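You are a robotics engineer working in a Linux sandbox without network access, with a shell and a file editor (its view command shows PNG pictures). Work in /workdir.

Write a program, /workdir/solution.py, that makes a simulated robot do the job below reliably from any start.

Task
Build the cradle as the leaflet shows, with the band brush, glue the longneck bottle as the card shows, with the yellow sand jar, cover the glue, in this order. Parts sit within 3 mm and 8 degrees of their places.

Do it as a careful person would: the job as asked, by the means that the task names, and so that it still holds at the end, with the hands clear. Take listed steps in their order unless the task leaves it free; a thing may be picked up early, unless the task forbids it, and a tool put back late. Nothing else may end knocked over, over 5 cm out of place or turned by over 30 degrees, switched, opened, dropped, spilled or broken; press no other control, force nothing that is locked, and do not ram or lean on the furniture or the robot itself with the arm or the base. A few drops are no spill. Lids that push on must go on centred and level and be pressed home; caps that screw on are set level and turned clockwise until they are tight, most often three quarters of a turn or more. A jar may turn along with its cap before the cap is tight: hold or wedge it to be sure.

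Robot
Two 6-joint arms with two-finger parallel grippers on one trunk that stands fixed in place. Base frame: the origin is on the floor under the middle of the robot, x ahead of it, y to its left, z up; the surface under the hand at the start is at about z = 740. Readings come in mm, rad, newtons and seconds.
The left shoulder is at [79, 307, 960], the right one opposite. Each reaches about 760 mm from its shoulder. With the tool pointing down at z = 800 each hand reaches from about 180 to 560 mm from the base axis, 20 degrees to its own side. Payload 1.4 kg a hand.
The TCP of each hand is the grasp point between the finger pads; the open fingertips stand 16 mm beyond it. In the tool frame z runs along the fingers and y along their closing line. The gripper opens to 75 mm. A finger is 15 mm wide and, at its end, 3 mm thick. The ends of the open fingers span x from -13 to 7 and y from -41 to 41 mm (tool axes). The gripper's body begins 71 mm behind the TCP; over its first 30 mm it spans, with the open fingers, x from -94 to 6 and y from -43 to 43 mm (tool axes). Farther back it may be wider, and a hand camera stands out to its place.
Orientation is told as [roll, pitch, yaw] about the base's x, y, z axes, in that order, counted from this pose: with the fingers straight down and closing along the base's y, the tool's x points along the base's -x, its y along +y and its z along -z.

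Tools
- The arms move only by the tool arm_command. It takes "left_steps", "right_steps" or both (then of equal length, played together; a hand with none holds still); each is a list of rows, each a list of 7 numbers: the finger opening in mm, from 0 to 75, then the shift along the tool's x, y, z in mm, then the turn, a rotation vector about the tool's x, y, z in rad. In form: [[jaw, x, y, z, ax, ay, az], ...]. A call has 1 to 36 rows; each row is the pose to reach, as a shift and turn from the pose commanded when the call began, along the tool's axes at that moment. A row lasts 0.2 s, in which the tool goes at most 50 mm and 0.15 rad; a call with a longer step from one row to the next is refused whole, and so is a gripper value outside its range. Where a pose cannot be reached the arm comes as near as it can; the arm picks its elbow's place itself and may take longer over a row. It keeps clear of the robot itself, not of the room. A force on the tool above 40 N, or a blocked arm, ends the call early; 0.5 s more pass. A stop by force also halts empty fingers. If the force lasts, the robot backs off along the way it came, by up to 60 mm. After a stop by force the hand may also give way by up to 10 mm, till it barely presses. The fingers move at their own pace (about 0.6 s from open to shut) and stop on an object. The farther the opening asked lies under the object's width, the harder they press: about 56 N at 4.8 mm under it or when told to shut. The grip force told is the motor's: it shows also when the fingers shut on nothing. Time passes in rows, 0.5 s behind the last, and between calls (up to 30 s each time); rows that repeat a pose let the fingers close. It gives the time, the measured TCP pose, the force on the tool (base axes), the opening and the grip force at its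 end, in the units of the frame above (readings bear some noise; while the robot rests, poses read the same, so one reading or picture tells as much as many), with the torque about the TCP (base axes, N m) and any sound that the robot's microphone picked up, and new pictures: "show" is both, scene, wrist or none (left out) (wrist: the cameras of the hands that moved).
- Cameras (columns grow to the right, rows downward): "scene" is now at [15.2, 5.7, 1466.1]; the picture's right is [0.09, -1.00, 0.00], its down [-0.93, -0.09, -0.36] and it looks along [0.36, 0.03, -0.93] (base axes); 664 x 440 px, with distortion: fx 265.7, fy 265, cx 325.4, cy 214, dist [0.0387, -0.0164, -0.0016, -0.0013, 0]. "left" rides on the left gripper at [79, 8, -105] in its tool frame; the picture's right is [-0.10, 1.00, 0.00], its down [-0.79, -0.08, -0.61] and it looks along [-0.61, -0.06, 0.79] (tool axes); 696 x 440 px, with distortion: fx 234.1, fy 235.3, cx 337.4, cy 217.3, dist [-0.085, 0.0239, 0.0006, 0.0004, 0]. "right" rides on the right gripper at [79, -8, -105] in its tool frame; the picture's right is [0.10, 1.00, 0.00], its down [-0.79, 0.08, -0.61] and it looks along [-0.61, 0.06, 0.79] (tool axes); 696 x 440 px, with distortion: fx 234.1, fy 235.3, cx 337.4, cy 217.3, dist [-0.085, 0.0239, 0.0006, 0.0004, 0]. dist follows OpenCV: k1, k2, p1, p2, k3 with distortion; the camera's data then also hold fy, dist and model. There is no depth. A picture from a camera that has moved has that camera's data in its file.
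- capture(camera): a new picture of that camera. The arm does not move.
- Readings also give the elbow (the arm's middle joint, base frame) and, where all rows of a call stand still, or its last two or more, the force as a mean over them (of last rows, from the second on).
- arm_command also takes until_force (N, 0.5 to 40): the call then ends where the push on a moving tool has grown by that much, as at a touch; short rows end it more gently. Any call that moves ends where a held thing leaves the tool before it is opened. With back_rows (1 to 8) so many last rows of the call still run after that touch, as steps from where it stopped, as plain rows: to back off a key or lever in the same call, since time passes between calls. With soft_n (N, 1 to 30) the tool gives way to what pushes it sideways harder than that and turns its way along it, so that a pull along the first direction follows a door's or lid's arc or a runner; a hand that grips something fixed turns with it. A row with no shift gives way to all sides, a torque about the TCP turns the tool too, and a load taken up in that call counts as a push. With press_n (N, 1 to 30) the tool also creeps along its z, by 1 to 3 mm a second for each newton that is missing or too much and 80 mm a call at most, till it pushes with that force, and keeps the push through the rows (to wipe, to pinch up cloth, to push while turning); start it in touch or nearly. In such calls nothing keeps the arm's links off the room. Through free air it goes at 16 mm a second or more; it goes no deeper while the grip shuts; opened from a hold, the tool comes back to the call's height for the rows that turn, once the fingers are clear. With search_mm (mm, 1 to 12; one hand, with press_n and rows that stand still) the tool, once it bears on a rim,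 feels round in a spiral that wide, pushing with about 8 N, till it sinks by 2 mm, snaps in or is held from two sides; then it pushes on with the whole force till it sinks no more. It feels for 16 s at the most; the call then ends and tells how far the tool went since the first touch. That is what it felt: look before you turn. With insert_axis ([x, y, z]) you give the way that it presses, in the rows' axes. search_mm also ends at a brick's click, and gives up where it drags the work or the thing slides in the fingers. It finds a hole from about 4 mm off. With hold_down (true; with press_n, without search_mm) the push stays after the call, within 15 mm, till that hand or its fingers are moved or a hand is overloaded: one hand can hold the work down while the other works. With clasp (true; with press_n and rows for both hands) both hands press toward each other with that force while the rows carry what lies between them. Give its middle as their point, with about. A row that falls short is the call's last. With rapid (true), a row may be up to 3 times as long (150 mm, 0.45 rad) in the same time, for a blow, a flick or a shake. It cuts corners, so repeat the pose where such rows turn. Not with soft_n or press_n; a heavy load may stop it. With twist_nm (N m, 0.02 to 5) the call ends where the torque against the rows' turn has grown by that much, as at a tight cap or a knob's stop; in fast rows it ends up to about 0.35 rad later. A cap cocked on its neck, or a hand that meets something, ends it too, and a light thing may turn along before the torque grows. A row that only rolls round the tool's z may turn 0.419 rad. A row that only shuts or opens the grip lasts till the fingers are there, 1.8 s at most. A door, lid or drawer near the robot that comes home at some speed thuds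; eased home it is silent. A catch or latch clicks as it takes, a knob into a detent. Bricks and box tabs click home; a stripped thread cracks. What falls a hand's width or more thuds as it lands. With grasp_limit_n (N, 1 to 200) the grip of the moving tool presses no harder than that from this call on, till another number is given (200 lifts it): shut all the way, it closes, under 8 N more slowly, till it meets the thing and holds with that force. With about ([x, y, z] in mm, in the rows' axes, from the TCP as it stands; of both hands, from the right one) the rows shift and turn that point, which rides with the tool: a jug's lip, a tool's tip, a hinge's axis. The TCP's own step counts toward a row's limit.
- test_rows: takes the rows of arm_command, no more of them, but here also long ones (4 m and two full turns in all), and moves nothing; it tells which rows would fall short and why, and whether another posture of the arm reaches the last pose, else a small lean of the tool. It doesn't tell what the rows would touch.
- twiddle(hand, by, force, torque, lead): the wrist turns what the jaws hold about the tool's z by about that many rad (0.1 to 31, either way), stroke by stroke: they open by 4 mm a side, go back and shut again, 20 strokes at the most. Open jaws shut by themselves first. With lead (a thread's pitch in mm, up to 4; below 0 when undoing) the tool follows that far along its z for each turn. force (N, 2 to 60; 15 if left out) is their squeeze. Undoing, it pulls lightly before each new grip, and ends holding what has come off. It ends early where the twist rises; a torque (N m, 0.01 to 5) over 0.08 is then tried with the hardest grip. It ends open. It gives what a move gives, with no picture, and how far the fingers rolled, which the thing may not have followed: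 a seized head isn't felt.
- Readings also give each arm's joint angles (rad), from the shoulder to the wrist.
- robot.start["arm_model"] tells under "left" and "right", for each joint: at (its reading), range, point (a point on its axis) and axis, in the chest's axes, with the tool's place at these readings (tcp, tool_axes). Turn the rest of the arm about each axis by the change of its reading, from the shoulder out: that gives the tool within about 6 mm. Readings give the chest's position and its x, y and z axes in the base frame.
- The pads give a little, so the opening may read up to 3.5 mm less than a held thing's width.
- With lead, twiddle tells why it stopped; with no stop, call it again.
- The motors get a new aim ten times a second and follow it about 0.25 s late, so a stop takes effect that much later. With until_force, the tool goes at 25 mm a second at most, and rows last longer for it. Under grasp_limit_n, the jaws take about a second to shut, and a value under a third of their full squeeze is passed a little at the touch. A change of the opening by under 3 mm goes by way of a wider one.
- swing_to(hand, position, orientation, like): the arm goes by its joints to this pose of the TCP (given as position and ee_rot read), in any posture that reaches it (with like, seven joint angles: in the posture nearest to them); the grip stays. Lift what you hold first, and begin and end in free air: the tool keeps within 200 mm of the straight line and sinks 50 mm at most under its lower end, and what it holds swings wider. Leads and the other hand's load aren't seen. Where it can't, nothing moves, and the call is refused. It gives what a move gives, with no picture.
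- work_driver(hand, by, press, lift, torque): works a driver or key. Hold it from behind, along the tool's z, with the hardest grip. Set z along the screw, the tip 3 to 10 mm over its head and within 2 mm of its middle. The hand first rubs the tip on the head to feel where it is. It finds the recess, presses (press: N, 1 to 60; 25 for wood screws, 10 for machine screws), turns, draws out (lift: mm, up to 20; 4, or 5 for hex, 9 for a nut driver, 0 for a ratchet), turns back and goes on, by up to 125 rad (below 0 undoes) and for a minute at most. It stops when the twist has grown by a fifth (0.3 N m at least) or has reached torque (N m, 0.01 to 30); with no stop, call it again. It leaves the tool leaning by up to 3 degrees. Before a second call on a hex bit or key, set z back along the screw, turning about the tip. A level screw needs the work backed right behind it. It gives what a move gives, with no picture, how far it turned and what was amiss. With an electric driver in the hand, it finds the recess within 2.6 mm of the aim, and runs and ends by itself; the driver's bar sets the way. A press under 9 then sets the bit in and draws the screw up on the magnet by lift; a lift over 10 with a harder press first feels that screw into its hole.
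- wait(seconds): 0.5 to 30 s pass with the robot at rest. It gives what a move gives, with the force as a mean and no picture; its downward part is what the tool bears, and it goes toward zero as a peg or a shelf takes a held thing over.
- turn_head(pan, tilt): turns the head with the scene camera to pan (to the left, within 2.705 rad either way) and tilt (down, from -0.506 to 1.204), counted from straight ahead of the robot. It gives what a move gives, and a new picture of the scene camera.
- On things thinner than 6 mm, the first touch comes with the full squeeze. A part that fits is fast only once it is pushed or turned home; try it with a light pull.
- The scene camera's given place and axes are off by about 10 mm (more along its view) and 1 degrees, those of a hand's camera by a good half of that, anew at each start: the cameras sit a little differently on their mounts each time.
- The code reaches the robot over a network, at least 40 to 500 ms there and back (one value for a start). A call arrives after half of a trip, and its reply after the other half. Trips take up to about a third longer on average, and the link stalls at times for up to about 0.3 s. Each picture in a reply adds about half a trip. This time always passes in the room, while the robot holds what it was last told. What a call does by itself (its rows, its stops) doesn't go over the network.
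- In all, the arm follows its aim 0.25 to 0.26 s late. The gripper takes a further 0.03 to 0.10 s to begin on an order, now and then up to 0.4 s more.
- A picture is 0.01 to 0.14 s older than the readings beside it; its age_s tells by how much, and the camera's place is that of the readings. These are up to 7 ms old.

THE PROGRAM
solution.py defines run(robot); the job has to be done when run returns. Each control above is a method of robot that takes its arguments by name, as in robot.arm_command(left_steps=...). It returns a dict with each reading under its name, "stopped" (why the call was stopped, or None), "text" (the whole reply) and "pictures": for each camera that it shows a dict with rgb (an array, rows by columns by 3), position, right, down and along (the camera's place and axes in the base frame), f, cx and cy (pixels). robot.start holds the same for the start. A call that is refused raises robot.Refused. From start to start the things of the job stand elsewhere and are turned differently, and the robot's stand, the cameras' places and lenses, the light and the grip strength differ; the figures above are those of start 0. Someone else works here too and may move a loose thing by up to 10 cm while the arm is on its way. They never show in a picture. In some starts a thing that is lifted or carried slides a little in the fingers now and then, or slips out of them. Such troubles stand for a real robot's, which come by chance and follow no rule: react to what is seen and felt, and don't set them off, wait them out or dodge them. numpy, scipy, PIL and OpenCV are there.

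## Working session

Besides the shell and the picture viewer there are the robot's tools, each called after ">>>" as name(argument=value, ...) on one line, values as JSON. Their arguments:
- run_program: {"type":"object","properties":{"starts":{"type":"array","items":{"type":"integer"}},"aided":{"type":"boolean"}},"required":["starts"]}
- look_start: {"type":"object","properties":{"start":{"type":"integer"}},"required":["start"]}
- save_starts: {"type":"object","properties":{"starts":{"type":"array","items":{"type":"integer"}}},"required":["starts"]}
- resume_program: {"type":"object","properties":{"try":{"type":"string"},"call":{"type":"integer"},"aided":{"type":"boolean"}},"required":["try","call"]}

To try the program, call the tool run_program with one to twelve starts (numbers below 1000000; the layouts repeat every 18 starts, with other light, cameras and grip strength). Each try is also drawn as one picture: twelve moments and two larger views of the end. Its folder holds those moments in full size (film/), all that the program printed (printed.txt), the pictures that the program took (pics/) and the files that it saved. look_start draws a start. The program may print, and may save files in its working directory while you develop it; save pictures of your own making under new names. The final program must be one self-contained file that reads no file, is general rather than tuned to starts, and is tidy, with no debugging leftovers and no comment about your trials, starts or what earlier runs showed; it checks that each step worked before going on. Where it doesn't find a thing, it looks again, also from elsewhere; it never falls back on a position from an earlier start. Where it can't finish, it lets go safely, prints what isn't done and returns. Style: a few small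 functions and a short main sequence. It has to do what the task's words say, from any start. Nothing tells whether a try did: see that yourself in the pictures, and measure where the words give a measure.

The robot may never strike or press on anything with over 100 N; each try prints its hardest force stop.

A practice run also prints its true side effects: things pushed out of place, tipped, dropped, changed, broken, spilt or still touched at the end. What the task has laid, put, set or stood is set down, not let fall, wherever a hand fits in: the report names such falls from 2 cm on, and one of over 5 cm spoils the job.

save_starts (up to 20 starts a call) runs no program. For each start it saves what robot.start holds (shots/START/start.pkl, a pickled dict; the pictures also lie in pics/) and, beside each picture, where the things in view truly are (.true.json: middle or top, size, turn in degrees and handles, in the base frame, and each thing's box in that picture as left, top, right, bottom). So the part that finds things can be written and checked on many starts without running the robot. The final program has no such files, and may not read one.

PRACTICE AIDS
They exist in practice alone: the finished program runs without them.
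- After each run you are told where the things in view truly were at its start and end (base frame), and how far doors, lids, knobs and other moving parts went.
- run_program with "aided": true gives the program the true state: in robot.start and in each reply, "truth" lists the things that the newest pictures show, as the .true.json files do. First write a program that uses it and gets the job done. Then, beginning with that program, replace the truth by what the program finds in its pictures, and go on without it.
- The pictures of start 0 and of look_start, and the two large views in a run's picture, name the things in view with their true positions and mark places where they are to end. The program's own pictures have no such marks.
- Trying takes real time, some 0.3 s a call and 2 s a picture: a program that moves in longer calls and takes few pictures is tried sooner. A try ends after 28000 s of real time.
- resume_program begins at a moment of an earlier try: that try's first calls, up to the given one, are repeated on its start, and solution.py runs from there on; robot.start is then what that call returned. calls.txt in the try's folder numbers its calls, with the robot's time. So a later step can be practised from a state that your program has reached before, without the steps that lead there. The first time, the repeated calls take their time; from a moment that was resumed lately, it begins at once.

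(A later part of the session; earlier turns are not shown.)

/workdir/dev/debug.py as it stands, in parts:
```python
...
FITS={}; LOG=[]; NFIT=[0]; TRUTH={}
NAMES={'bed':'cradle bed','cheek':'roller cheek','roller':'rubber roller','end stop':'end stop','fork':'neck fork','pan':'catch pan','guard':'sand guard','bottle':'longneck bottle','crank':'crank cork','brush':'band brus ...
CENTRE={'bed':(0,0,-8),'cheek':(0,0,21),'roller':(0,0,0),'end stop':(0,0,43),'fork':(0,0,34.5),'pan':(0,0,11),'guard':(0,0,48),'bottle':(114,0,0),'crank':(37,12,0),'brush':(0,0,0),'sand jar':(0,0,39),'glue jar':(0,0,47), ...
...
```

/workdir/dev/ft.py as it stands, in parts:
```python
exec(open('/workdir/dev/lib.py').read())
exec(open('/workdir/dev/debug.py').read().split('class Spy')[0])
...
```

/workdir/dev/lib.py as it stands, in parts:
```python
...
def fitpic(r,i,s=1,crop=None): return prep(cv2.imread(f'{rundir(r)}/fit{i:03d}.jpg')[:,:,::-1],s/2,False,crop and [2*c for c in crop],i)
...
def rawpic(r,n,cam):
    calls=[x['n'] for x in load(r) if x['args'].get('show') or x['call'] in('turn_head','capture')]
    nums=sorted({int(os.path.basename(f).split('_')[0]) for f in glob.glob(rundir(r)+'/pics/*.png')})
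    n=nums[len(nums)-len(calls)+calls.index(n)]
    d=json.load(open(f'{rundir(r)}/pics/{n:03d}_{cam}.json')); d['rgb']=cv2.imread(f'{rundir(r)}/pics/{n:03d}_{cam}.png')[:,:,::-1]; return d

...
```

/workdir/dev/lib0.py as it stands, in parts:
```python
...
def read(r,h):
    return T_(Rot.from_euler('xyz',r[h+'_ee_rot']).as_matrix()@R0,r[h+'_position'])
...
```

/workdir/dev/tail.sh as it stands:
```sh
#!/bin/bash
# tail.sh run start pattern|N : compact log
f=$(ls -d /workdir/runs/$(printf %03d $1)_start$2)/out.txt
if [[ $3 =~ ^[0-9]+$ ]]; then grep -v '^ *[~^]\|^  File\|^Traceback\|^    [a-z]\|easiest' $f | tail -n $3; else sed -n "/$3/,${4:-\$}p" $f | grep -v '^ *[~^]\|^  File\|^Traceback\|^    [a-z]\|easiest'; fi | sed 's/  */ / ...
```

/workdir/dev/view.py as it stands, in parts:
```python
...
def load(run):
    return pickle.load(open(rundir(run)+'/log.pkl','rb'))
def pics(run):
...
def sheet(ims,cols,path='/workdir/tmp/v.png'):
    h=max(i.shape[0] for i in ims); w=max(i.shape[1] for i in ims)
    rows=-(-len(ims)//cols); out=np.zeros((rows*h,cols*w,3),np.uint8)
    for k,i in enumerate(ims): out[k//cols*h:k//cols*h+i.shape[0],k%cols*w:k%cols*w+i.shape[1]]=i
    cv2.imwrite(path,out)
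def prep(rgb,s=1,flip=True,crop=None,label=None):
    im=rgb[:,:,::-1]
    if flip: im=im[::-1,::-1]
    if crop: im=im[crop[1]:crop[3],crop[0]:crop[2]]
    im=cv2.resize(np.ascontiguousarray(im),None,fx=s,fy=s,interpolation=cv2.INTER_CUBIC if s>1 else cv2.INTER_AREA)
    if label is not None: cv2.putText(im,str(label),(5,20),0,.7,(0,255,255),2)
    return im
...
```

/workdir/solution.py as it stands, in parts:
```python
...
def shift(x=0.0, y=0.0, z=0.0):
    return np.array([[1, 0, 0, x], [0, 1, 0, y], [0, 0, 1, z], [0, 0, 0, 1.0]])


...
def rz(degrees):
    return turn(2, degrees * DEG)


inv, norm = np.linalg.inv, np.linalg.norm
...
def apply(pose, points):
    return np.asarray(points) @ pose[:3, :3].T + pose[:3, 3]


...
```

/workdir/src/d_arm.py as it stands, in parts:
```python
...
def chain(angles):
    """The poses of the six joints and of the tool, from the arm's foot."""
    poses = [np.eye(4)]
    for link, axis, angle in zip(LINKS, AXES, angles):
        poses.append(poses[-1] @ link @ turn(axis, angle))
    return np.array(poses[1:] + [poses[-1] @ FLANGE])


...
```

```bash
cd /workdir; cat > tmp/q.py <<'E'
exec(open('dev/lib.py').read())
np.set_printoptions(precision=2)
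for r,n in (('30:128',85),('30:130',118),('30:142',149)):
    L=load(r)
    for x in L:
        if x['n'] in(n-1,): print(r,x['n'],x['call'],x['text'][:260].replace('\n',' | '))
        if x['n']==n:
            for k in('wanted','motors'):
                c=shift(60,-300,900)@chain(x[k]); print('  ',k,'elbow',c[2,:3,3].round(),'wrist',c[3,:3,3].round(),c[4,:3,3].round(),'tool',c[6,:3,3].round(), 'wrist-shoulder',norm(c[3,:3,3]-c[1,:3,3]).round(),norm(c[4,:3,3]-c[1,:3,3]).round())
# distribution of reached
lo=[]
for d in sorted(glob.glob('runs/0[23]*')):
    try: L=pickle.load(open(d+'/log.pkl','rb'))
    except: continue
    for x in L:
        if x.get('motors') is not None and x.get('wanted') is not None: lo.append((x['motors'][1],x['motors'][2],x['wanted'][1],d[5:],x['n'],x['hand'],x['motors']))
lo.sort(key=lambda a:a[0])
seen=set()
for a in lo[:120]:
    if (a[3],round(a[0],2)) in seen: continue
    seen.add((a[3],round(a[0],2))); print(round(a[2],2),*a[3:])
E
python3 tmp/q.py | head -50
```

```text
30:128 84 arm_command time_s: 247.8 | left_position: [261.4, -113.8, 812.9] | left_ee_rot: [-0.053, -0.03, -0.782] | left_wrist_force: [1.0, -4.1, -0.9] | left_wrist_torque: [0.06, -0.02, -0.03] | left_gripper_width: 8.4 | left_finger_force: 44.8 | left_joint angles: [1.075, 1.007, 0.0, 0.991, 1
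   wanted elbow [ -41. -473. 1106.] wrist [  70. -282. 1228.] [  92. -245. 1168.] tool [ 143. -202. 1010.] wrist-shoulder 268.0 213.0
   motors elbow [ -94. -414. 1118.] wrist [  91. -277. 1220.] [ 110. -263. 1150.] tool [ 161. -327.  999.] wrist-shoulder 261.0 195.0
30:130 117 arm_command time_s: 322.7 | left_position: [344.9, -144.9, 823.3] | left_ee_rot: [0.229, -0.054, -2.232] | left_wrist_force: [-2.1, 5.0, -0.8] | left_wrist_torque: [0.02, -0.03, -0.05] | left_gripper_width: 21.1 | left_finger_force: 45.6 | left_joint angles: [1.093, 0.997, 0.0, 0.991, 
   wanted elbow [-132. -208. 1085.] wrist [  83. -311. 1169.] [ 115. -326. 1104.] tool [ 197. -258.  969.] wrist-shoulder 209.0 150.0
   motors elbow [-116. -209. 1108.] wrist [  98. -319. 1184.] [ 127. -334. 1118.] tool [ 204. -272.  977.] wrist-shoulder 225.0 167.0
30:142 148 arm_command time_s: 407.4 | left_position: [265.7, -22.6, 816.7] | left_ee_rot: [-0.011, -0.024, -2.173] | left_wrist_force: [-1.3, 2.8, -0.8] | left_wrist_torque: [0.03, 0.03, 0.02] | left_gripper_width: 20.9 | left_finger_force: 52.1 | left_joint angles: [1.093, 0.634, 0.0, 1.648, 0.
   wanted elbow [-154. -366. 1060.] wrist [  67. -298. 1161.] [ 114. -283. 1105.] tool [ 159. -191.  967.] wrist-shoulder 201.0 150.0
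   motors elbow [-132. -320. 1115.] wrist [ 105. -295. 1196.] [ 146. -291. 1135.] tool [ 196. -226.  984.] wrist-shoulder 238.0 187.0
-0.99 030_start128 136 right [ 1.04 -1.    0.72 -0.35 -0.2  -0.24]
-0.98 030_start128 156 right [ 1.   -0.99  0.73 -0.37 -0.19 -0.21]
-1.04 030_start130 128 right [-0.52 -0.98  0.92 -0.37  0.8   0.96]
-1.08 030_start130 118 right [-0.47 -0.97  0.91 -0.4   0.77  0.89]
-0.99 030_start129 150 right [ 0.34 -0.96  0.98 -0.79  0.48  0.45]
-0.93 030_start128 63 right [-0.3  -0.95  1.04 -0.38  0.83  1.28]
-0.93 030_start128 65 right [-0.3  -0.94  1.04 -0.39  0.83  1.28]
-1.17 030_start142 167 right [ 0.07 -0.94  0.85 -0.49  0.53  0.53]
-0.99 030_start128 85 right [ 0.64 -0.93  0.75 -0.14 -0.52 -0.03]
-0.88 030_start142 119 right [-0.08 -0.89  0.95 -0.54  0.78  0.89]
-0.83 030_start142 56 right [ 1.16 -0.84  0.68 -0.42 -0.23 -0.45]
-0.84 030_start129 308 left [-0.79 -0.83  0.89 -0.91  0.07  0.1 ]
-0.83 030_start142 72 right [ 1.16 -0.83  0.67 -0.42 -0.23 -0.45]
-0.76 030_start135 178 right [ 0.79 -0.76  1.   -1.09 -0.1  -0.04]
-0.66 030_start142 102 right [ 0.62 -0.67  1.08 -1.25  0.36  0.22]
-0.66 030_start133 150 right [ 1.34 -0.67  0.91 -0.84 -0.68 -0.84]
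-0.66 030_start141 176 right [-0.37 -0.66  0.93 -0.76  0.76  0.84]
-0.66 030_start141 159 right [-0.37 -0.65  0.92 -0.75  0.75  0.84]
-0.61 030_start137 206 right [ 1.34 -0.62  0.9  -0.87 -0.69 -0.79]
-0.59 030_start130 164 right [-0.61 -0.59  0.84 -0.18  0.91  1.64]
-0.55 023_start23 18 left [-0.83 -0.56  0.55 -0.77  0.35  0.35]
-0.54 030_start130 73 right [-0.33 -0.54  0.57 -0.19  0.64  1.28]
-0.51 030_start130 103 right [ 0.01 -0.53  0.99 -1.06  0.76  0.76]
-0.51 030_start130 88 right [ 0.01 -0.53  0.98 -1.06  0.76  0.76]
-0.5 030_start129 122 right [ 1.57 -0.51  0.79 -0.71 -0.82 -1.07]
-0.48 030_start137 304 right [-0.1  -0.48  0.86 -0.85  0.79  0.95]
-0.47 030_start136 376 right [ 0.1  -0.48  0.84 -0.94  0.71  0.79]
-0.46 030_start136 527 left [-0.58 -0.47  0.77 -1.22 -0.13 -0.1 ]
-0.45 030_start137 396 left [-0.73 -0.45  0.76 -1.27  0.01 -0.04]
-0.43 030_start135 433 left [-0.5  -0.43  0.79 -1.17 -0.16 -0.11]
-0.43 030_start135 421 left [-0.5  -0.43  0.78 -1.17 -0.16 -0.11]
-0.41 030_start133 75 right [-0.06 -0.42  0.91 -0.99  0.77  0.85]
-0.41 030_start137 102 right [-0.06 -0.41  0.88 -0.96  0.76  0.9 ]
-0.41 030_start137 89 right [-0.06 -0.41  0.87 -0.96  0.76  0.89]
```

```bash
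cd /workdir; cat > tmp/q.py <<'E'
exec(open('dev/lib.py').read())
np.set_printoptions(precision=2)
lo=[]
for d in sorted(glob.glob('runs/0[23]*')):
    try: L=pickle.load(open(d+'/log.pkl','rb'))
    except: continue
    for x in L:
        if x.get('motors') is not None and x.get('wanted') is not None and 'travel' in x['caller']:
            c=chain(x['wanted']); rmin=min(norm(chain(a)[4,:2,3]) for a in x['aims'])
            lo.append((norm(c[4,:2,3]),rmin,abs(x['wanted']-x['motors']).max(),x['wanted'][1],norm(c[4,:3,3]-c[1,:3,3])))
lo=np.array(lo); lo=lo[np.argsort(lo[:,0])]
print(lo[:32]); print(lo[lo[:,2]>0.04])
E
python3 tmp/q.py
```

```text
[[ 56.29  56.97   0.24  -1.18 149.78]
 [ 56.5   57.16   0.23  -1.17 150.96]
 [ 56.51  57.17   0.23  -1.17 150.98]
 [ 56.52  57.18   0.23  -1.17 150.93]
 [ 56.54  57.2    0.23  -1.17 151.04]
 [ 61.43  61.22   0.1   -1.08 150.  ]
 [ 62.79   0.19   0.01  -0.99 213.15]
 [ 63.97  46.31   0.4   -0.99 212.95]
 [ 64.72  64.4    0.06  -1.04 153.96]
 [ 65.63  15.72   0.01  -0.98 211.22]
 [ 65.85   0.93   0.02  -0.98 210.14]
 [ 67.21  23.88   0.03  -0.98 211.14]
 [ 78.58  78.34   0.02  -0.93 133.41]
 [ 97.31  96.64   0.05  -0.99 165.75]
 [ 98.22  38.61   0.01  -0.83 227.96]
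 [ 98.45  97.75   0.01  -0.88 165.51]
 [121.44 117.65   0.01  -0.59 175.41]
 [127.74 115.77   0.01  -0.84 204.56]
 [142.93 138.87   0.    -0.54 240.51]
 [146.   144.35   0.01  -0.66 186.83]
 [147.05 145.71   0.02  -0.76 190.74]
 [151.57 104.37   0.01  -0.66 197.29]
 [162.2  121.99   0.01  -0.61 203.1 ]
 [162.26 160.06   0.01  -0.66 183.46]
 [177.07  65.23   0.01  -0.5  218.86]
 [177.5  174.85   0.01  -0.51 193.3 ]
 [177.85 174.12   0.02  -0.55 281.5 ]
 [181.28 179.03   0.01  -0.48 208.65]
 [191.18 189.02   0.01  -0.47 221.07]
 [193.35 191.2    0.01  -0.41 207.12]
 [194.7  190.4    0.01  -0.28 223.26]
 [196.   193.28   0.02  -0.41 212.86]]
[[ 56.29  56.97   0.24  -1.18 149.78]
 [ 56.5   57.16   0.23  -1.17 150.96]
 [ 56.51  57.17   0.23  -1.17 150.98]
 [ 56.52  57.18   0.23  -1.17 150.93]
 [ 56.54  57.2    0.23  -1.17 151.04]
 [ 61.43  61.22   0.1   -1.08 150.  ]
 [ 63.97  46.31   0.4   -0.99 212.95]
 [ 64.72  64.4    0.06  -1.04 153.96]
 [ 97.31  96.64   0.05  -0.99 165.75]
 [423.13 413.77   2.8    0.71 403.44]
 [468.24 353.75   1.7    0.88 449.01]
 [515.53 262.4    0.04   1.24 495.72]]
```

```bash
cd /workdir; dev/tail.sh 30 128 '===== set_part cheek' '/call 10[0-9]/' | head -70
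```

```text
===== set_part cheek [50] cpu 56
 fit43 [51] bed+parts tray 3 0.70 [-2.3 10.9 0.1 0.7 0 -0.1] T [17.6 -1.6 0 ]
 fit44 [51] leaflet 1 1.00 [-0.8 -0.8 2.4 0 -0.3 0.1] T 
 fit45 [51] card 1 0.98 [-1.1 0 1.4 -0.1 0.1 -0.1] T 
 fit46 [53] cheek+cheek 8 0.79 [-0.8 -0.3 2.6 0.3 0.2 0.1] T [22.3 -1.1 0 ]
 fit47 [53] cheek 1 0.78 [-0.2 0 0.1 0 0.2 0 ] T [22.3 -1.2 0 ]
 fit48 [55] cheek 1 0.83 [0.4 1.7 0.9 0.1 0.2 -0.2] T [21.9 -1.2 -0.1]
 fit49 [57] cheek 1 0.77 [-0.8 -0.7 0.9 0 0.2 -0.1] T [22.1 -1.2 -0.1]
 fit50 [65] bed 1 0.93 [1.4 -0.9 1.6 0 -0.3 0.1] T [17.4 -1.6 0 ]
 fit51 [65] bed 1 0.82 [-1.5 6.5 -4.4 0.5 0.3 0 ] T [17.9 -2.2 0 ]
 fit52 [65] cheek 1 0.77 [-0.5 -0.5 0 -0.5 1.7 -0.8] T [19.4 -2.1 -1.6]
 fit53 [65] cheek 1 0.45 [-0.3 -0.2 -0.3 0.1 0.1 0 ] T [19.5 -2.2 -1.6]
 fit54 [65] cheek 1 0.75 [-0.5 -2.1 1.3 -1.5 1.4 -0.9] T [20.2 -3 -2.9]
 fit55 [65] cheek 1 0.45 [-0.5 0.9 -1.6 0.8 0.3 0.1] T [19.7 -2.5 -1.9]
 fit56 [65] cheek 1 0.57 [-1.1 1.8 -0.8 -0.7 0.9 -0.1] T [17.3 -0.8 -1 ]
 fit57 [65] cheek 1 0.75 [0.1 -1.3 -0.2 0.8 1.1 -0.6] T [18 -1.2 -0.8]
 fit58 [68] bed 1 0.95 [-0.9 0 1 0 -0.1 -0.1] T [18.1 -2.1 0 ]
 fit59 [68] bed 1 0.83 [0 0.4 -0.4 0.1 0 -0.1] T [18.3 -2.2 0 ]
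 fit60 [68] cheek 1 0.78 [0 0.1 0 0 -0.1 0 ] T [19.4 -2.5 -1.1]
 fit61 [68] cheek 1 0.49 [-0.2 -0.1 0.1 0 0 0 ] T [19.4 -2.6 -1.2]
 fit62 [68] cheek 1 0.77 [0.1 0.5 -0.3 0.3 -0.1 0 ] T [19.2 -2.3 -0.8]
 fit63 [68] cheek 1 0.49 [-0.1 -0.1 0.2 -0.1 0 0 ] T [19.2 -2.4 -1 ]
 fit64 [68] cheek 1 0.63 [-0.4 2.6 0.2 -0.2 0.3 0.1] T [17.4 -0.8 -1.6]
 fit65 [68] cheek 1 0.70 [0.1 -1.1 -1.3 0.9 -0.3 0.4] T [17.7 -1.6 -0.3]
 trim [-0.05 -0.28 1.96 -0.25 -0.5 0.04]
 press 7 [0.01 5.03 5.63] [0.04 4.92 8.36 4.54 -0.06 -0.05]
 press 8.5 [-0.87 2.63 11.53] [-0.86 2.78 8.35 5.28 -0.05 0.02]
 press 8.5 [0.18 0.25 10.34] [0.05 0.37 7.42 4.87 0.15 -0.21]
 press 2 [1.6 1.2 9.78] [1.6 1.2 9.78 0.16 -0.09 -0.36]
 press 2 [1.17 1.63 8.78] [1.17 1.63 8.78 0.14 -0.43 0.12]
Trouble: the cheek did not go home
 at ['set_part:1563'] call 75
 fit66 [80] cheek 1 0.74 [0 -0.7 0.5 -0.4 0 -0.1] T [18.7 -3.3 -1.7]
 fit67 [80] cheek 1 0.74 [0 -0.3 0.3 -0.1 0.1 0 ] T [18.6 -3.1 -1.5]
 fit68 [80] cheek 1 0.74 [0 -1.7 1.3 -1 -0.2 -0.1] T [19.2 -3.9 -2.5]
 [84] arm_command {'right hand out of reach, approached as far as the arm can': "row 14 (row 14: the arm would meet the robot's body; short by 24 mm and 0.14 rad)"}
Trouble: the right arm fell short
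 at ['set_part:1559', 'bring:1180', 'face:898', 'travel:855', 'follow:693'] call 85
 fit69 [90] cheek 1 0.78 [0 -1 0.7 -0.7 0 -0.1] T [20.1 -2.5 -3 ]
 fit70 [96] bed 1 0.87 [-0.5 -0.7 0.5 0.1 -0.1 0.1] T [18.3 -2 0 ]
 fit71 [96] bed 1 0.88 [-1.4 -1.5 -2.8 -0.1 0.2 -0.1] T [18.1 -2.1 0 ]
 fit72 [96] cheek 1 0.71 [0 -0.1 0.1 -0.1 0 0 ] T [20 -3.8 -2.7]
 fit73 [96] cheek 1 0.38 [-0.4 0.1 0 0.1 0 0 ] T [19.9 -3.9 -2.8]
 fit74 [96] cheek 1 0.72 [0 0.3 -0.1 0.2 0.1 0.1] T [19.7 -3.6 -2.5]
 fit75 [96] cheek 1 0.45 [-0.4 0.2 -0.1 0.2 0 0 ] T [19.7 -3.6 -2.5]
 fit76 [96] cheek 1 0.57 [-0.3 2.2 0.1 2.6 0.1 0.3] T [19 -3 -2.8]
 fit77 [96] cheek 1 0.72 [0 -0.4 -1 -1.2 0.2 0 ] T [19 -3.1 -1.8]
 fit78 [99] bed 1 0.94 [0.8 -0.3 0.8 0 0 0.1] T [17.9 -2.3 0 ]
 fit79 [99] bed 1 0.88 [-0.1 -0.2 -0.6 0 0.1 -0.1] T [17.9 -2.4 0 ]
 fit80 [99] cheek 1 0.80 [0.1 -0.1 -0.2 -0.2 -0.1 0 ] T [18.9 -2.5 -1.5]
 fit81 [99] cheek 1 0.65 [-0.1 -0.1 0 0 0 0 ] T [18.9 -2.5 -1.6]
 fit82 [99] cheek 1 0.78 [0.2 -2 1.2 -1.6 -0.6 -0.3] T [20 -3.6 -2.8]
 fit83 [99] cheek 1 0.52 [0.1 0.2 -0.1 0 0 0 ] T [19.9 -3.4 -2.7]
 fit84 [99] cheek 1 0.68 [0 0 0.5 0.4 0 0 ] T [19 -2.6 -2.2]
 fit85 [99] cheek 1 0.74 [0.2 -0.7 -0.3 -1.1 -0.4 -0.1] T [19.2 -2.8 -1.9]
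 trim [-0.27 0.04 1.93 -0.09 0.04 0.01]
 press 7 [-0.61 2.19 5.8 ] [-0.62 2.11 8.1 3.81 0.03 0.01]
 press 8.5 [0.49 0.46 11.3 ] [0.38 0.59 8.33 4.94 -0.24 -0.19]
 press 8.5 [0.04 -0.71 10.13] [-0.07 -0.61 7.53 4.32 -0.03 -0.18]
 press 2 [1.34 0.35 9.54] [1.34 0.35 9.54 0.27 -0.08 -0.34]
 press 2 [1.14 0.15 9.1 ] [1.14 0.15 9.1 0.01 -0.52 -0.09]
Trouble: the cheek did not go home
 at ['set_part:1563'] call 104
```

```bash
cd /workdir; cat > tmp/q.py <<'E'
exec(open('dev/lib.py').read())
r='30:128'
sheet([fitpic(r,78,1.1),fitpic(r,79,1.1),fitpic(r,84,2.2,[180,80,528,300]),fitpic(r,85,2.2,[180,80,528,300])],2)
for x in load(r):
    if 96<=x['n']<=104:
        T={t['name']:t for t in x['truth'] if t['name']!='roller cheek' or t['centre'][1]<-20}
        print(x['n'],x['caller'][-2:],[(n,T[n]['centre'],T[n].get('yaw')) for n in('cradle bed','roller cheek') if n in T],x['left_wrist_force'])
E
python3 tmp/q.py
```

```text
96 ['look', 'rest'] [('cradle bed', [343.0, -27.0, 748.0], 45.0), ('roller cheek', [265.0, -108.0, 802.0], -133.0)] [1.7, -1.7, -0.9]
97 ['slide', 'follow'] [('cradle bed', [343.0, -27.0, 748.0], 45.0), ('roller cheek', [264.0, -113.0, 784.0], -134.0)] [2.8, -4.3, -0.5]
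98 ['look', 'rest'] [('cradle bed', [343.0, -27.0, 748.0], 45.0), ('roller cheek', [264.0, -113.0, 784.0], -134.0)] [1.6, -1.9, 0.1]
99 ['look', 'rest'] [('cradle bed', [343.0, -27.0, 748.0], 45.0), ('roller cheek', [264.0, -113.0, 784.0], -134.0)] [2.1, -1.7, -0.9]
100 ['press', 'press'] [('cradle bed', [343.0, -27.0, 748.0], 45.0), ('roller cheek', [262.0, -112.0, 775.0], -134.0)] [-0.9, 1.3, 4.9]
101 ['press', 'press'] [('cradle bed', [343.0, -27.0, 748.0], 45.0), ('roller cheek', [262.0, -111.0, 774.0], -134.0)] [3.4, -4.1, 1.7]
102 ['press', 'press'] [('cradle bed', [343.0, -27.0, 748.0], 45.0), ('roller cheek', [262.0, -111.0, 774.0], -134.0)] [-1.1, 2.4, 3.1]
103 ['press', 'press'] [('cradle bed', [343.0, -27.0, 748.0], 45.0), ('roller cheek', [263.0, -112.0, 777.0], -134.0)] [-2.7, 5.0, 5.5]
104 ['press', 'press'] [('cradle bed', [343.0, -27.0, 748.0], 45.0), ('roller cheek', [263.0, -112.0, 777.0], -133.0)] [-0.3, 0.5, 8.7]
```

View /workdir/tmp/v.png

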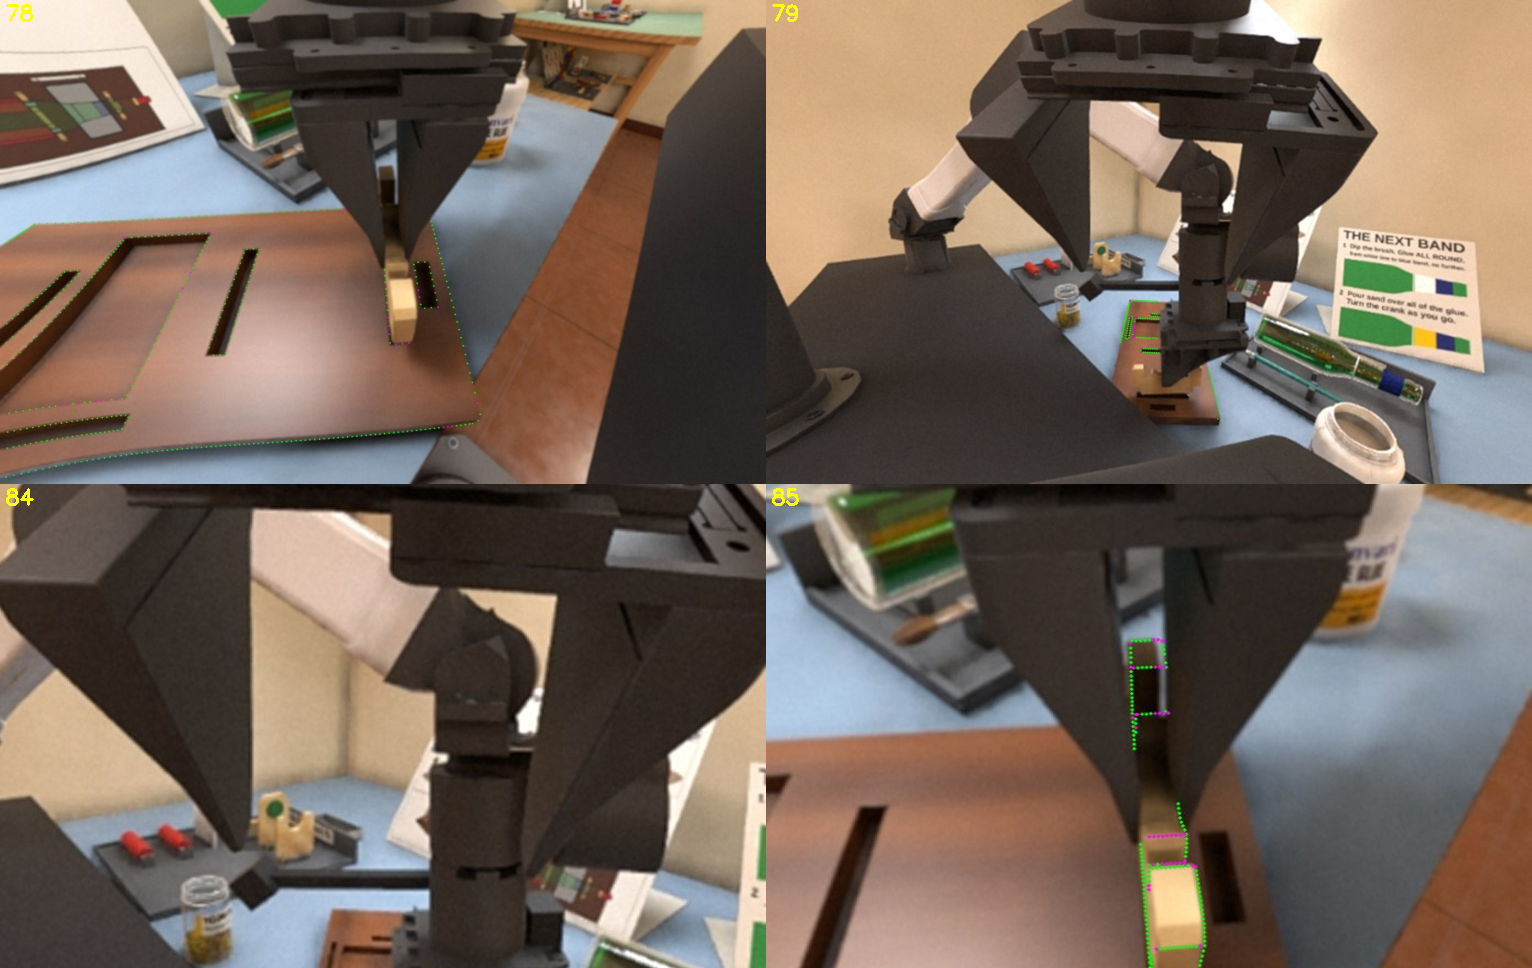

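```bash
cd /workdir; dev/tail.sh 30 129 '===== set_crank' '/Trouble/' | sed "s/'longneck '/B/; s/'crank cor'/C/; s/'end stop'/S/; s/,//g" | head -62; echo; dev/tail.sh 30 135 '===== set_crank' '/Trouble/' | sed "s/'longneck '/B/; s/'crank cor'/C/; s/'end stop'/S/; s/,//g" | grep -v fit | head -24
```

```text
===== set_crank [326] cpu 116
 fit298 [329] bed+cheek 12 0.58 [-7.6 -1.3 2.6 -0.1 0.6 0.1] T [3.9 0.8 0 ]
 fit299 [329] leaflet 1 0.99 [-1 -0.4 3.9 -0.2 -0.3 0.1] T 
 fit300 [329] card 1 0.97 [0.1 -0.2 0.6 -0.1 0 0 ] T 
 fit301 [331] crank 1 0.86 [-0.6 -3.3 -2.1 -5.7 -3.5 0.2] T [7.5 -1.4 2.5]
 fit302 [331] crank 1 0.87 [0 -0.1 -0.1 -0.3 -0.4 0.1] T [7.5 -1.4 2.5]
 fit303 [333] crank 1 0.85 [0.4 0.2 0.6 -0.3 -0.3 0.1] T [7.5 -1.3 2 ]
 fit304 [335] crank 1 0.87 [-0.7 0 1 -0.7 -0.1 0.1] T [7.7 -1.3 1.8]
 fit305 [344] crank 1 0.75 [0 0 3.8 -0.8 1 0.2] T [4.4 2 0.9]
 fit306 [344] crank 1 0.78 [-0.1 -0.1 0 -0.2 0 0 ] T [4.4 2 1 ]
 fit307 [346] crank 1 0.74 [0 0.2 1.1 -0.1 0 -0.1] T [4.4 2.4 0.6]
 fit308 [348] crank 1 0.69 [0.1 0.5 -0.2 -0.1 0.1 -0.1] T [4.5 3.3 0.6]
 fit309 [360] bed+cheek 10 0.66 [-1.9 0.6 0.5 0 0.1 0 ] T [4 1.3 0 ]
 fit310 [360] bed+cheek 10 0.70 [1.8 0.5 0.4 0 -0.2 0.1] T [4 1.1 0 ]
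 fit311 [360] bed+cheek 10 0.75 [-2.1 0.9 0.2 0 0 -0.2] T [5.2 2.5 0 ]
 fit312 [360] bed+cheek 10 0.71 [3.3 -0.1 0.4 0 -0.3 0.2] T [4.5 1.3 0 ]
 fit313 [360] bed+cheek 10 0.76 [2.2 1 0 0 -0.1 0.2] T [4 -1 0.]
 fit314 [360] bed+cheek 10 0.64 [-3.6 -0.3 0.5 0 0.1 -0.2] T [4.5 1 0 ]
 fit315 [360] crank 1 0.68 [0.5 1 -0.4 -0.1 -0.8 -0.1] T [4 1.5 -0.4]
 fit316 [360] crank 1 0.57 [0.2 0.3 0.1 0 0 0 ] T [3.9 1.3 -0.7]
 fit317 [360] crank 1 0.66 [0.6 1.1 -0.4 0 -0.9 -0.1] T [4 1.5 -0.5]
 fit318 [360] crank 1 0.57 [0.2 0.4 0.1 0 0 0 ] T [3.9 1.3 -0.8]
 fit319 [360] crank 1 0.57 [0.6 2.3 0.5 0 0.1 -0.4] T [3.9 1.4 -1.6]
 fit320 [360] crank 1 0.68 [0.2 -1.1 -0.8 -0.3 -1 0.5] T [3.9 1.1 -1 ]
 fit321 [363] bed+cheek 10 0.73 [0.7 1.2 -0.1 0 0 0 ] T [4.2 0.8 0 ]
 fit322 [363] bed+cheek 10 0.71 [0 -0.1 -0.5 0 0 0 ] T [4.2 0.9 0 ]
 fit323 [363] bed+cheek 10 0.74 [0.8 1.3 0 0 0 -0.1] T [4.9 0 0 ]
 fit324 [363] bed+cheek 10 0.70 [-0.3 -0.9 -0.6 0 0 0.1] T [4.4 0.4 0.1]
 fit325 [363] bed+cheek 10 0.69 [-0.1 -0.1 -0.3 0 0 0 ] T [3.9 1.3 0.1]
 fit326 [363] bed+cheek 10 0.72 [0.9 1.4 -0.1 0 0 -0.1] T [4.3 0.6 0.1]
 fit327 [363] crank 1 0.62 [0 0 -0.1 0 -0.1 0 ] T [3.7 1 0.9]
 fit328 [363] crank 1 0.52 [-0.1 -0.1 -0.1 0 0 0 ] T [3.8 1 1 ]
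 fit329 [363] crank 1 0.62 [0 0 -0.2 0 -0.2 0 ] T [3.7 1 0.9]
 fit330 [363] crank 1 0.56 [-0.1 -0.1 -0.1 0 0 0 ] T [3.8 1 1 ]
 fit331 [363] crank 1 0.56 [-1.6 0.6 0 0 -0.2 0.5] T [4.3 2.6 0 ]
 fit332 [363] crank 1 0.63 [1.5 -0.7 -0.4 -0.1 -0.3 -0.5] T [4 1.1 1.1]
 fit333 [365] bottle+bed 10 0.62 [-0.8 2 -0.5 0.2 0 0.1] T [3.5 -3 -0.2]
 fit334 [365] bottle 1 0.76 [-0.2 -0.2 -0.3 -0.2 0.2 0.1] T [3.5 -2.8 0.3]
 fit335 [367] bottle 1 0.74 [0.7 -1.2 0.3 0 -0.2 -0.1] T [3.4 -2.8 0.3]
 fit336 [369] bottle 1 0.87 [-0.6 0.8 1 0 0 -0.1] T [3.5 -2.8 0.2]
 fit337 [373] bottle 1 0.72 [-0.6 0 0.1 0 -0.1 0 ] T [3.7 -2.5 0.1]
 fit338 [373] bottle 1 0.87 [0 0 0.3 0.1 0 0 ] T [3.7 -2.5 0.1]
 fit339 [373] crank 1 0.62 [0 0 0 0 0 0.] T [3.9 0.1 0.6]
 fit340 [373] crank 1 None FAIL [0 0 0 0 0 0.] T [3.9 0.1 0.6]
 fit341 [373] crank 1 0.64 [0.1 0 0 0 -0.1 0.1] T [3.9 0.1 0.5]
 fit342 [373] crank 1 None FAIL [0 0 0 0 0 0.] T [3.9 0.1 0.5]
 fit343 [373] crank 1 None FAIL [0 0 0 0 0 0.] T [3.9 0.1 0.6]
 fit344 [373] crank 1 0.61 [0.1 0 0 0 0 0.1] T [3.9 0.1 0.5]
 trim [17.47 0.91 1.41 -0.17 0.2 0.02]
 [378] arm_command {'left hand out of reach approached as far as the arm can': 'row 4 (row 4: the arm would meet the other arm; short by 4 mm and 0 rad)'}
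 in [14.57 0.99 0.92 -0.18 0.52 0.1 ] [(B [342 38 809] 160) (C [392 183 822] 162)]
 fit345 [382] bottle 1 0.68 [-0.9 -0.5 0.6 0 0 0 ] T [3.7 -2.3 0.1]
 fit346 [382] bottle 1 0.87 [-0.7 0.4 0.1 0 -0.1 0 ] T [3.9 -2.1 0.1]
 fit347 [382] crank 1 0.63 [0 0 0 0 0 0.] T [4.3 1.5 0.6]
 fit348 [382] crank 1 None FAIL [0 0 0 0 0 -0.] T [4.3 1.5 0.6]
 fit349 [382] crank 1 0.61 [0 0 -0.1 0 -0.1 0 ] T [4.3 1.4 0.5]
 fit350 [382] crank 1 None FAIL [0 0 0 0 0 0.] T [4.3 1.4 0.5]
 fit351 [382] crank 1 None FAIL [0 0 0 0 0 0.] T [4.3 1.5 0.6]
 fit352 [382] crank 1 0.63 [0 0 -0.1 0 -0.1 0 ] T [4.3 1.5 0.6]
 trim [16.41 -0.14 -0.04 -0.09 -0.11 -0.03]
 [386] arm_command {'left hand out of reach approached as far as the arm can': 'row 3 (row 3: the arm would meet the other arm; short by 6 mm and 0.017 rad)'}
 in [14.55 -0.02 -0.37 -0.1 0.47 0.08] [(B [342 38 809] 160) (C [391 183 821] 162)]

===== set_crank [434] cpu 141
 trim [18.17 1.5 -0.47 -0.07 0.02 -0.08]
 in [6.41 0.13 0.73 0.05 -0.33 0.45] [(B [430 32 809] -24) (C [486 167 798] 156)]
 push 2 [-2.12 0.01 0.45 0.04 0.02 0.23] [(S [380 -77 789] -115) (B [430 32 809] -24) (C [484 159 799] 155)]
 push 3.5 [-2.13 -0.71 0 -0.08 0.1 0.2 ] [(S [380 -77 789] -115) (B [430 32 809] -24) (C [484 159 799] 154)]
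 [483] arm_command {'stopped': 'stopped in row 2 (left hand): the arm was blocked (arm near the other arm); the commanded pose is now the measured one' 'stops so far': 1 'stopped in row 2 (left hand)': 'the arm was blocked (arm 
 [484] swing_to {'stops so far': 1}
 [485] swing_to {'stops so far': 1}
 push 5 [-1.64 -0.8 0.03 -0.08 0.04 0.04] [(S [380 -77 789] -115) (B [430 32 809] -24) (C [484 159 799] 154)]
 [486] arm_command {'left hand out of reach approached as far as the arm can': 'row 1 (row 1: the arm would meet the other arm; short by 16 mm and 0.07 rad)' 'right hand out of reach approached as far as the arm can': 'row 1 (r
 [487] swing_to {'stops so far': 1}
 [488] swing_to {'stops so far': 1}
 push 6.5 [-1.66 -0.83 0.04 -0.08 0.04 0.04] [(S [380 -77 789] -115) (B [430 32 809] -24) (C [484 160 799] 154)]
 [489] arm_command {'stopped': 'stopped in row 2 (left hand): the arm was blocked (arm near the other arm); the commanded pose is now the measured one' 'left hand out of reach approached as far as the arm can': 'row 1 (row 1: th
 [490] swing_to {'stops so far': 2}
 [491] swing_to {'stops so far': 2}
 push 8 [-1.67 -0.87 0.04 -0.08 0.04 0.04] [(S [380 -77 789] -115) (B [430 32 809] -24) (C [484 160 799] 154)]
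 [492] arm_command {'left hand out of reach approached as far as the arm can': 'row 1 (row 1: the arm would meet the other arm; short by 12 mm and 0.052 rad)' 'right hand out of reach approached as far as the arm can': 'row 1 (
 [493] swing_to {'stops so far': 2}
 [494] swing_to {'stops so far': 2}
 push 9.5 [-1.69 -0.9 0.05 -0.08 0.04 0.04] [(S [380 -77 789] -115) (B [430 32 809] -24) (C [484 160 799] 154)]
 [495] arm_command {'left hand out of reach approached as far as the arm can': 'row 1 (row 1: the arm would meet the other arm; short by 17 mm and 0.07 rad)' 'right hand out of reach approached as far as the arm can': 'row 1 (r
 [496] swing_to {'stops so far': 2}
 [497] swing_to {'stops so far': 2}
```

```bash
cd /workdir; cat > tmp/q.py <<'E'
exec(open('dev/lib.py').read())
np.set_printoptions(precision=2)
def motors(x,n):
    q=x[n+'_joint angles']; side=1 if n=='left' else -1
    return np.array([-side * q[0], q[1], q[3] - np.pi / 2, q[4] - np.pi / 2, side * (q[5] - np.pi / 2), side * q[6]])
def segs(c):
    T=c[6]; P=lambda *p: apply(T,p)
    return dict(fore=(c[2,:3,3],c[3,:3,3]),w1=(c[3,:3,3],c[4,:3,3]),w2=(c[4,:3,3],P(-44,0,-100)),body=(P(-84,0,-80),P(-4,0,-80)),fing=(P(-30,0,-60),P(0,0,10)),cam=(P(0,0,-125),P(82,0,-112)))
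def gaps(a,b):
    A,B=segs(shift(60,300,900)@chain(a)),segs(shift(60,-300,900)@chain(b)); o=[]
    for n,s in A.items():
        for m,t in B.items(): o.append((round(norm(np.linspace(*s,20)[:,None]-np.linspace(*t,20),axis=2).min()),n,m))
    return sorted(o)[:5]
for r in ('30:129','30:135'):
    k=0
    for x in load(r):
        if 'press_crank' in x.get('caller',[]) and k<12:
            k+=1
            print(r,x['n'],x['caller'][-2],'GUARD' if 'other arm' in x['text'] else '',gaps(motors(x,'left'),motors(x,'right')),'aim',gaps(x['aims'][-1],motors(x,'right'))[:2])
E
python3 tmp/q.py | sed "s/'//g"; ls runs | grep '^01[23]'; grep -n "grasp(" dev/e[4-6].py | head; ls runs/030_start135 | grep -v fit | head -20;  ls runs/030_start135/film
```

```text
30:129 374 slide  [(46, body, body), (81, w2, body), (89, body, fing), (90, body, w2), (103, fing, body)] aim [(41, body, body), (79, w2, body)]
30:129 375 slide  [(45, body, body), (80, w2, body), (88, body, fing), (89, body, w2), (102, fing, body)] aim [(39, body, body), (77, w2, body)]
30:129 376 slide  [(44, body, body), (80, w2, body), (88, body, w2), (89, body, fing), (101, fing, body)] aim [(41, body, body), (78, w2, body)]
30:129 377 slide  [(44, body, body), (80, w2, body), (88, body, w2), (89, body, fing), (101, fing, body)] aim [(43, body, body), (77, w2, body)]
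30:129 379 slide  [(42, body, body), (77, w2, body), (86, body, fing), (86, body, w2), (99, fing, body)] aim [(31, body, body), (63, w2, body)]
30:129 383 slide  [(42, body, body), (78, w2, body), (86, body, w2), (87, body, fing), (99, fing, body)] aim [(39, body, body), (76, w2, body)]
30:129 384 slide  [(45, body, body), (81, w2, body), (89, body, fing), (89, body, w2), (102, fing, body)] aim [(49, body, body), (85, w2, body)]
30:129 385 slide  [(46, body, body), (81, w2, body), (89, body, fing), (90, body, w2), (103, fing, body)] aim [(50, body, body), (85, w2, body)]
30:129 387 slide  [(42, body, body), (77, w2, body), (85, body, fing), (85, body, w2), (99, fing, body)] aim [(31, body, body), (63, w2, body)]
30:129 391 slide  [(43, body, body), (79, w2, body), (87, body, fing), (87, body, w2), (100, fing, body)] aim [(38, body, body), (76, w2, body)]
30:129 392 trim  [(44, body, body), (80, w2, body), (87, body, w2), (88, body, fing), (101, fing, body)] aim [(43, body, body), (79, w2, body)]
30:129 394 slide  [(41, body, body), (77, w2, body), (85, body, w2), (86, body, fing), (98, fing, body)] aim [(34, body, body), (64, w2, body)]
30:135 476 slide  [(66, body, body), (106, w2, body), (111, body, w2), (115, body, fing), (123, fing, body)] aim [(62, body, body), (104, w2, body)]
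30:135 477 trim  [(67, body, body), (107, w2, body), (111, body, w2), (117, body, fing), (124, fing, body)] aim [(66, body, body), (106, w2, body)]
30:135 478 slide  [(65, body, body), (104, w2, body), (110, body, w2), (114, body, fing), (122, fing, body)] aim [(64, body, body), (102, w2, body)]
30:135 479 slide  [(65, body, body), (105, w2, body), (110, body, w2), (114, body, fing), (123, fing, body)] aim [(63, body, body), (103, w2, body)]
30:135 480 slide  [(54, body, body), (94, w2, body), (99, body, w2), (104, body, fing), (111, fing, body)] aim [(48, body, body), (90, body, w2)]
30:135 481 set_crank  [(45, body, body), (84, w2, body), (89, body, w2), (94, body, fing), (102, fing, body)] aim [(38, body, body), (78, w2, body)]
30:135 482 set_crank  [(45, body, body), (85, w2, body), (90, body, w2), (95, body, fing), (103, fing, body)] aim [(40, body, body), (82, w2, body)]
30:135 485 set_crank  [(48, body, body), (87, w2, body), (92, body, w2), (97, body, fing), (105, fing, body)] aim [(35, body, body), (77, w2, body)]
30:135 488 set_crank  [(47, body, body), (86, w2, body), (92, body, w2), (96, body, fing), (104, fing, body)] aim [(29, body, body), (71, w2, body)]
30:135 491 set_crank  [(47, body, body), (86, w2, body), (92, body, w2), (96, body, fing), (104, fing, body)] aim [(23, body, body), (65, w2, body)]
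30:135 494 set_crank  [(47, body, body), (86, w2, body), (92, body, w2), (96, body, fing), (104, fing, body)] aim [(17, body, body), (60, w2, body)]
30:135 497 set_crank  [(47, body, body), (86, w2, body), (92, body, w2), (96, body, fing), (104, fing, body)] aim [(11, body, body), (54, w2, body)]
012_start23
013_start17
013_start19
013_start23
013_start5
013_start6
calls.txt
ck_0.pkl
ck_105.pkl
ck_133.pkl
ck_164.pkl
ck_193.pkl
ck_27.pkl
ck_315.pkl
ck_346.pkl
ck_375.pkl
ck_405.pkl
ck_434.pkl
ck_64.pkl
ck_826.pkl
ck_843.pkl
film
film.png
log.pkl
out.txt
pics
00_0s.png
01_72s.png
02_147s.png
03_233s.png
04_347s.png
05_503s.png
06_761s.png
07_921s.png
08_1059s.png
09_1252s.png
10_1543s.png
11_1876s.png
```

```bash
cd /workdir; grep -n "bottle, grips\|bottle, \[" dev/*.py tmp/src_bak1/* | cut -c1-220; cat > tmp/q2.py <<'E'
exec(open('tmp/q.py').read().split("for r in")[0])
for r in ('12:23','13:17','13:19','13:5','13:6'):
    for x in load(r):
        if x.get('heard') and 'snap' in str(x['heard']):
            a,b=motors(x,'left'),motors(x,'right'); T={t['name']:t for t in x['truth']}; B=T['longneck bottle']; y=T['cradle bed']['yaw']
            P=shift(*B['centre'])@rz(y)@shift(-114)
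            print(r,x['n'],y,gaps(a,b)[:3]); 
            for s,q in((300,a),(-300,b)):
                t=inv(P)@shift(60,s,900)@chain(q)[6]; print('   at',t[:3,3].round(),'x',t[:3,0],'z',t[:3,2])
for r,n in (('30:135',482),('30:129',379)):
    for x in load(r):
        if x['n']==n:
            a,b=motors(x,'left'),motors(x,'right'); T={t['name']:t for t in x['truth']}; B=T['longneck bottle']; y=T['cradle bed']['yaw']
            P=shift(*B['centre'])@rz(y)@shift(-114); print(r,y)
            for s,q in((300,a),(-300,b)):
                t=inv(P)@shift(60,s,900)@chain(q)[6]; print('   at',t[:3,3].round(),'x',t[:3,0],'z',t[:3,2])
sheet([prep(rawpic('30:135',474,'left')['rgb'],1),prep(rawpic('30:135',475,'right')['rgb'],1),cv2.resize(cv2.imread('runs/030_start135/film/08_1059s.png'),(696,440))],2)
E
python3 tmp/q2.py | sed "s/'//g"
```

```text
tmp/src_bak1/i_build.py:142:    grasp(arm.other, bottle, grips(shift(95), 60, [0], (-15, -25), ALL_ROUND))
13:5 330 56.0 [(67, cam, body), (98, cam, w2), (117, cam, w1)]
   at [277.  13.  16.] x [-1.   -0.01  0.07] z [-0.07 -0.15 -0.99]
   at [99.  1. -3.] x [-0.97  0.03 -0.25] z [ 0.25  0.06 -0.97]
30:135 65.0
   at [250.   1.   5.] x [1.   0.03 0.01] z [ 0.01  0.05 -1.  ]
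   at [57. -4. -3.] x [-0.97 -0.04 -0.23] z [ 0.23  0.   -0.97]
30:129 70.0
   at [260.  -0.   7.] x [1.   0.02 0.02] z [ 0.02  0.03 -1.  ]
   at [79.  4.  2.] x [-0.96  0.02 -0.28] z [ 0.28 -0.02 -0.96]
```

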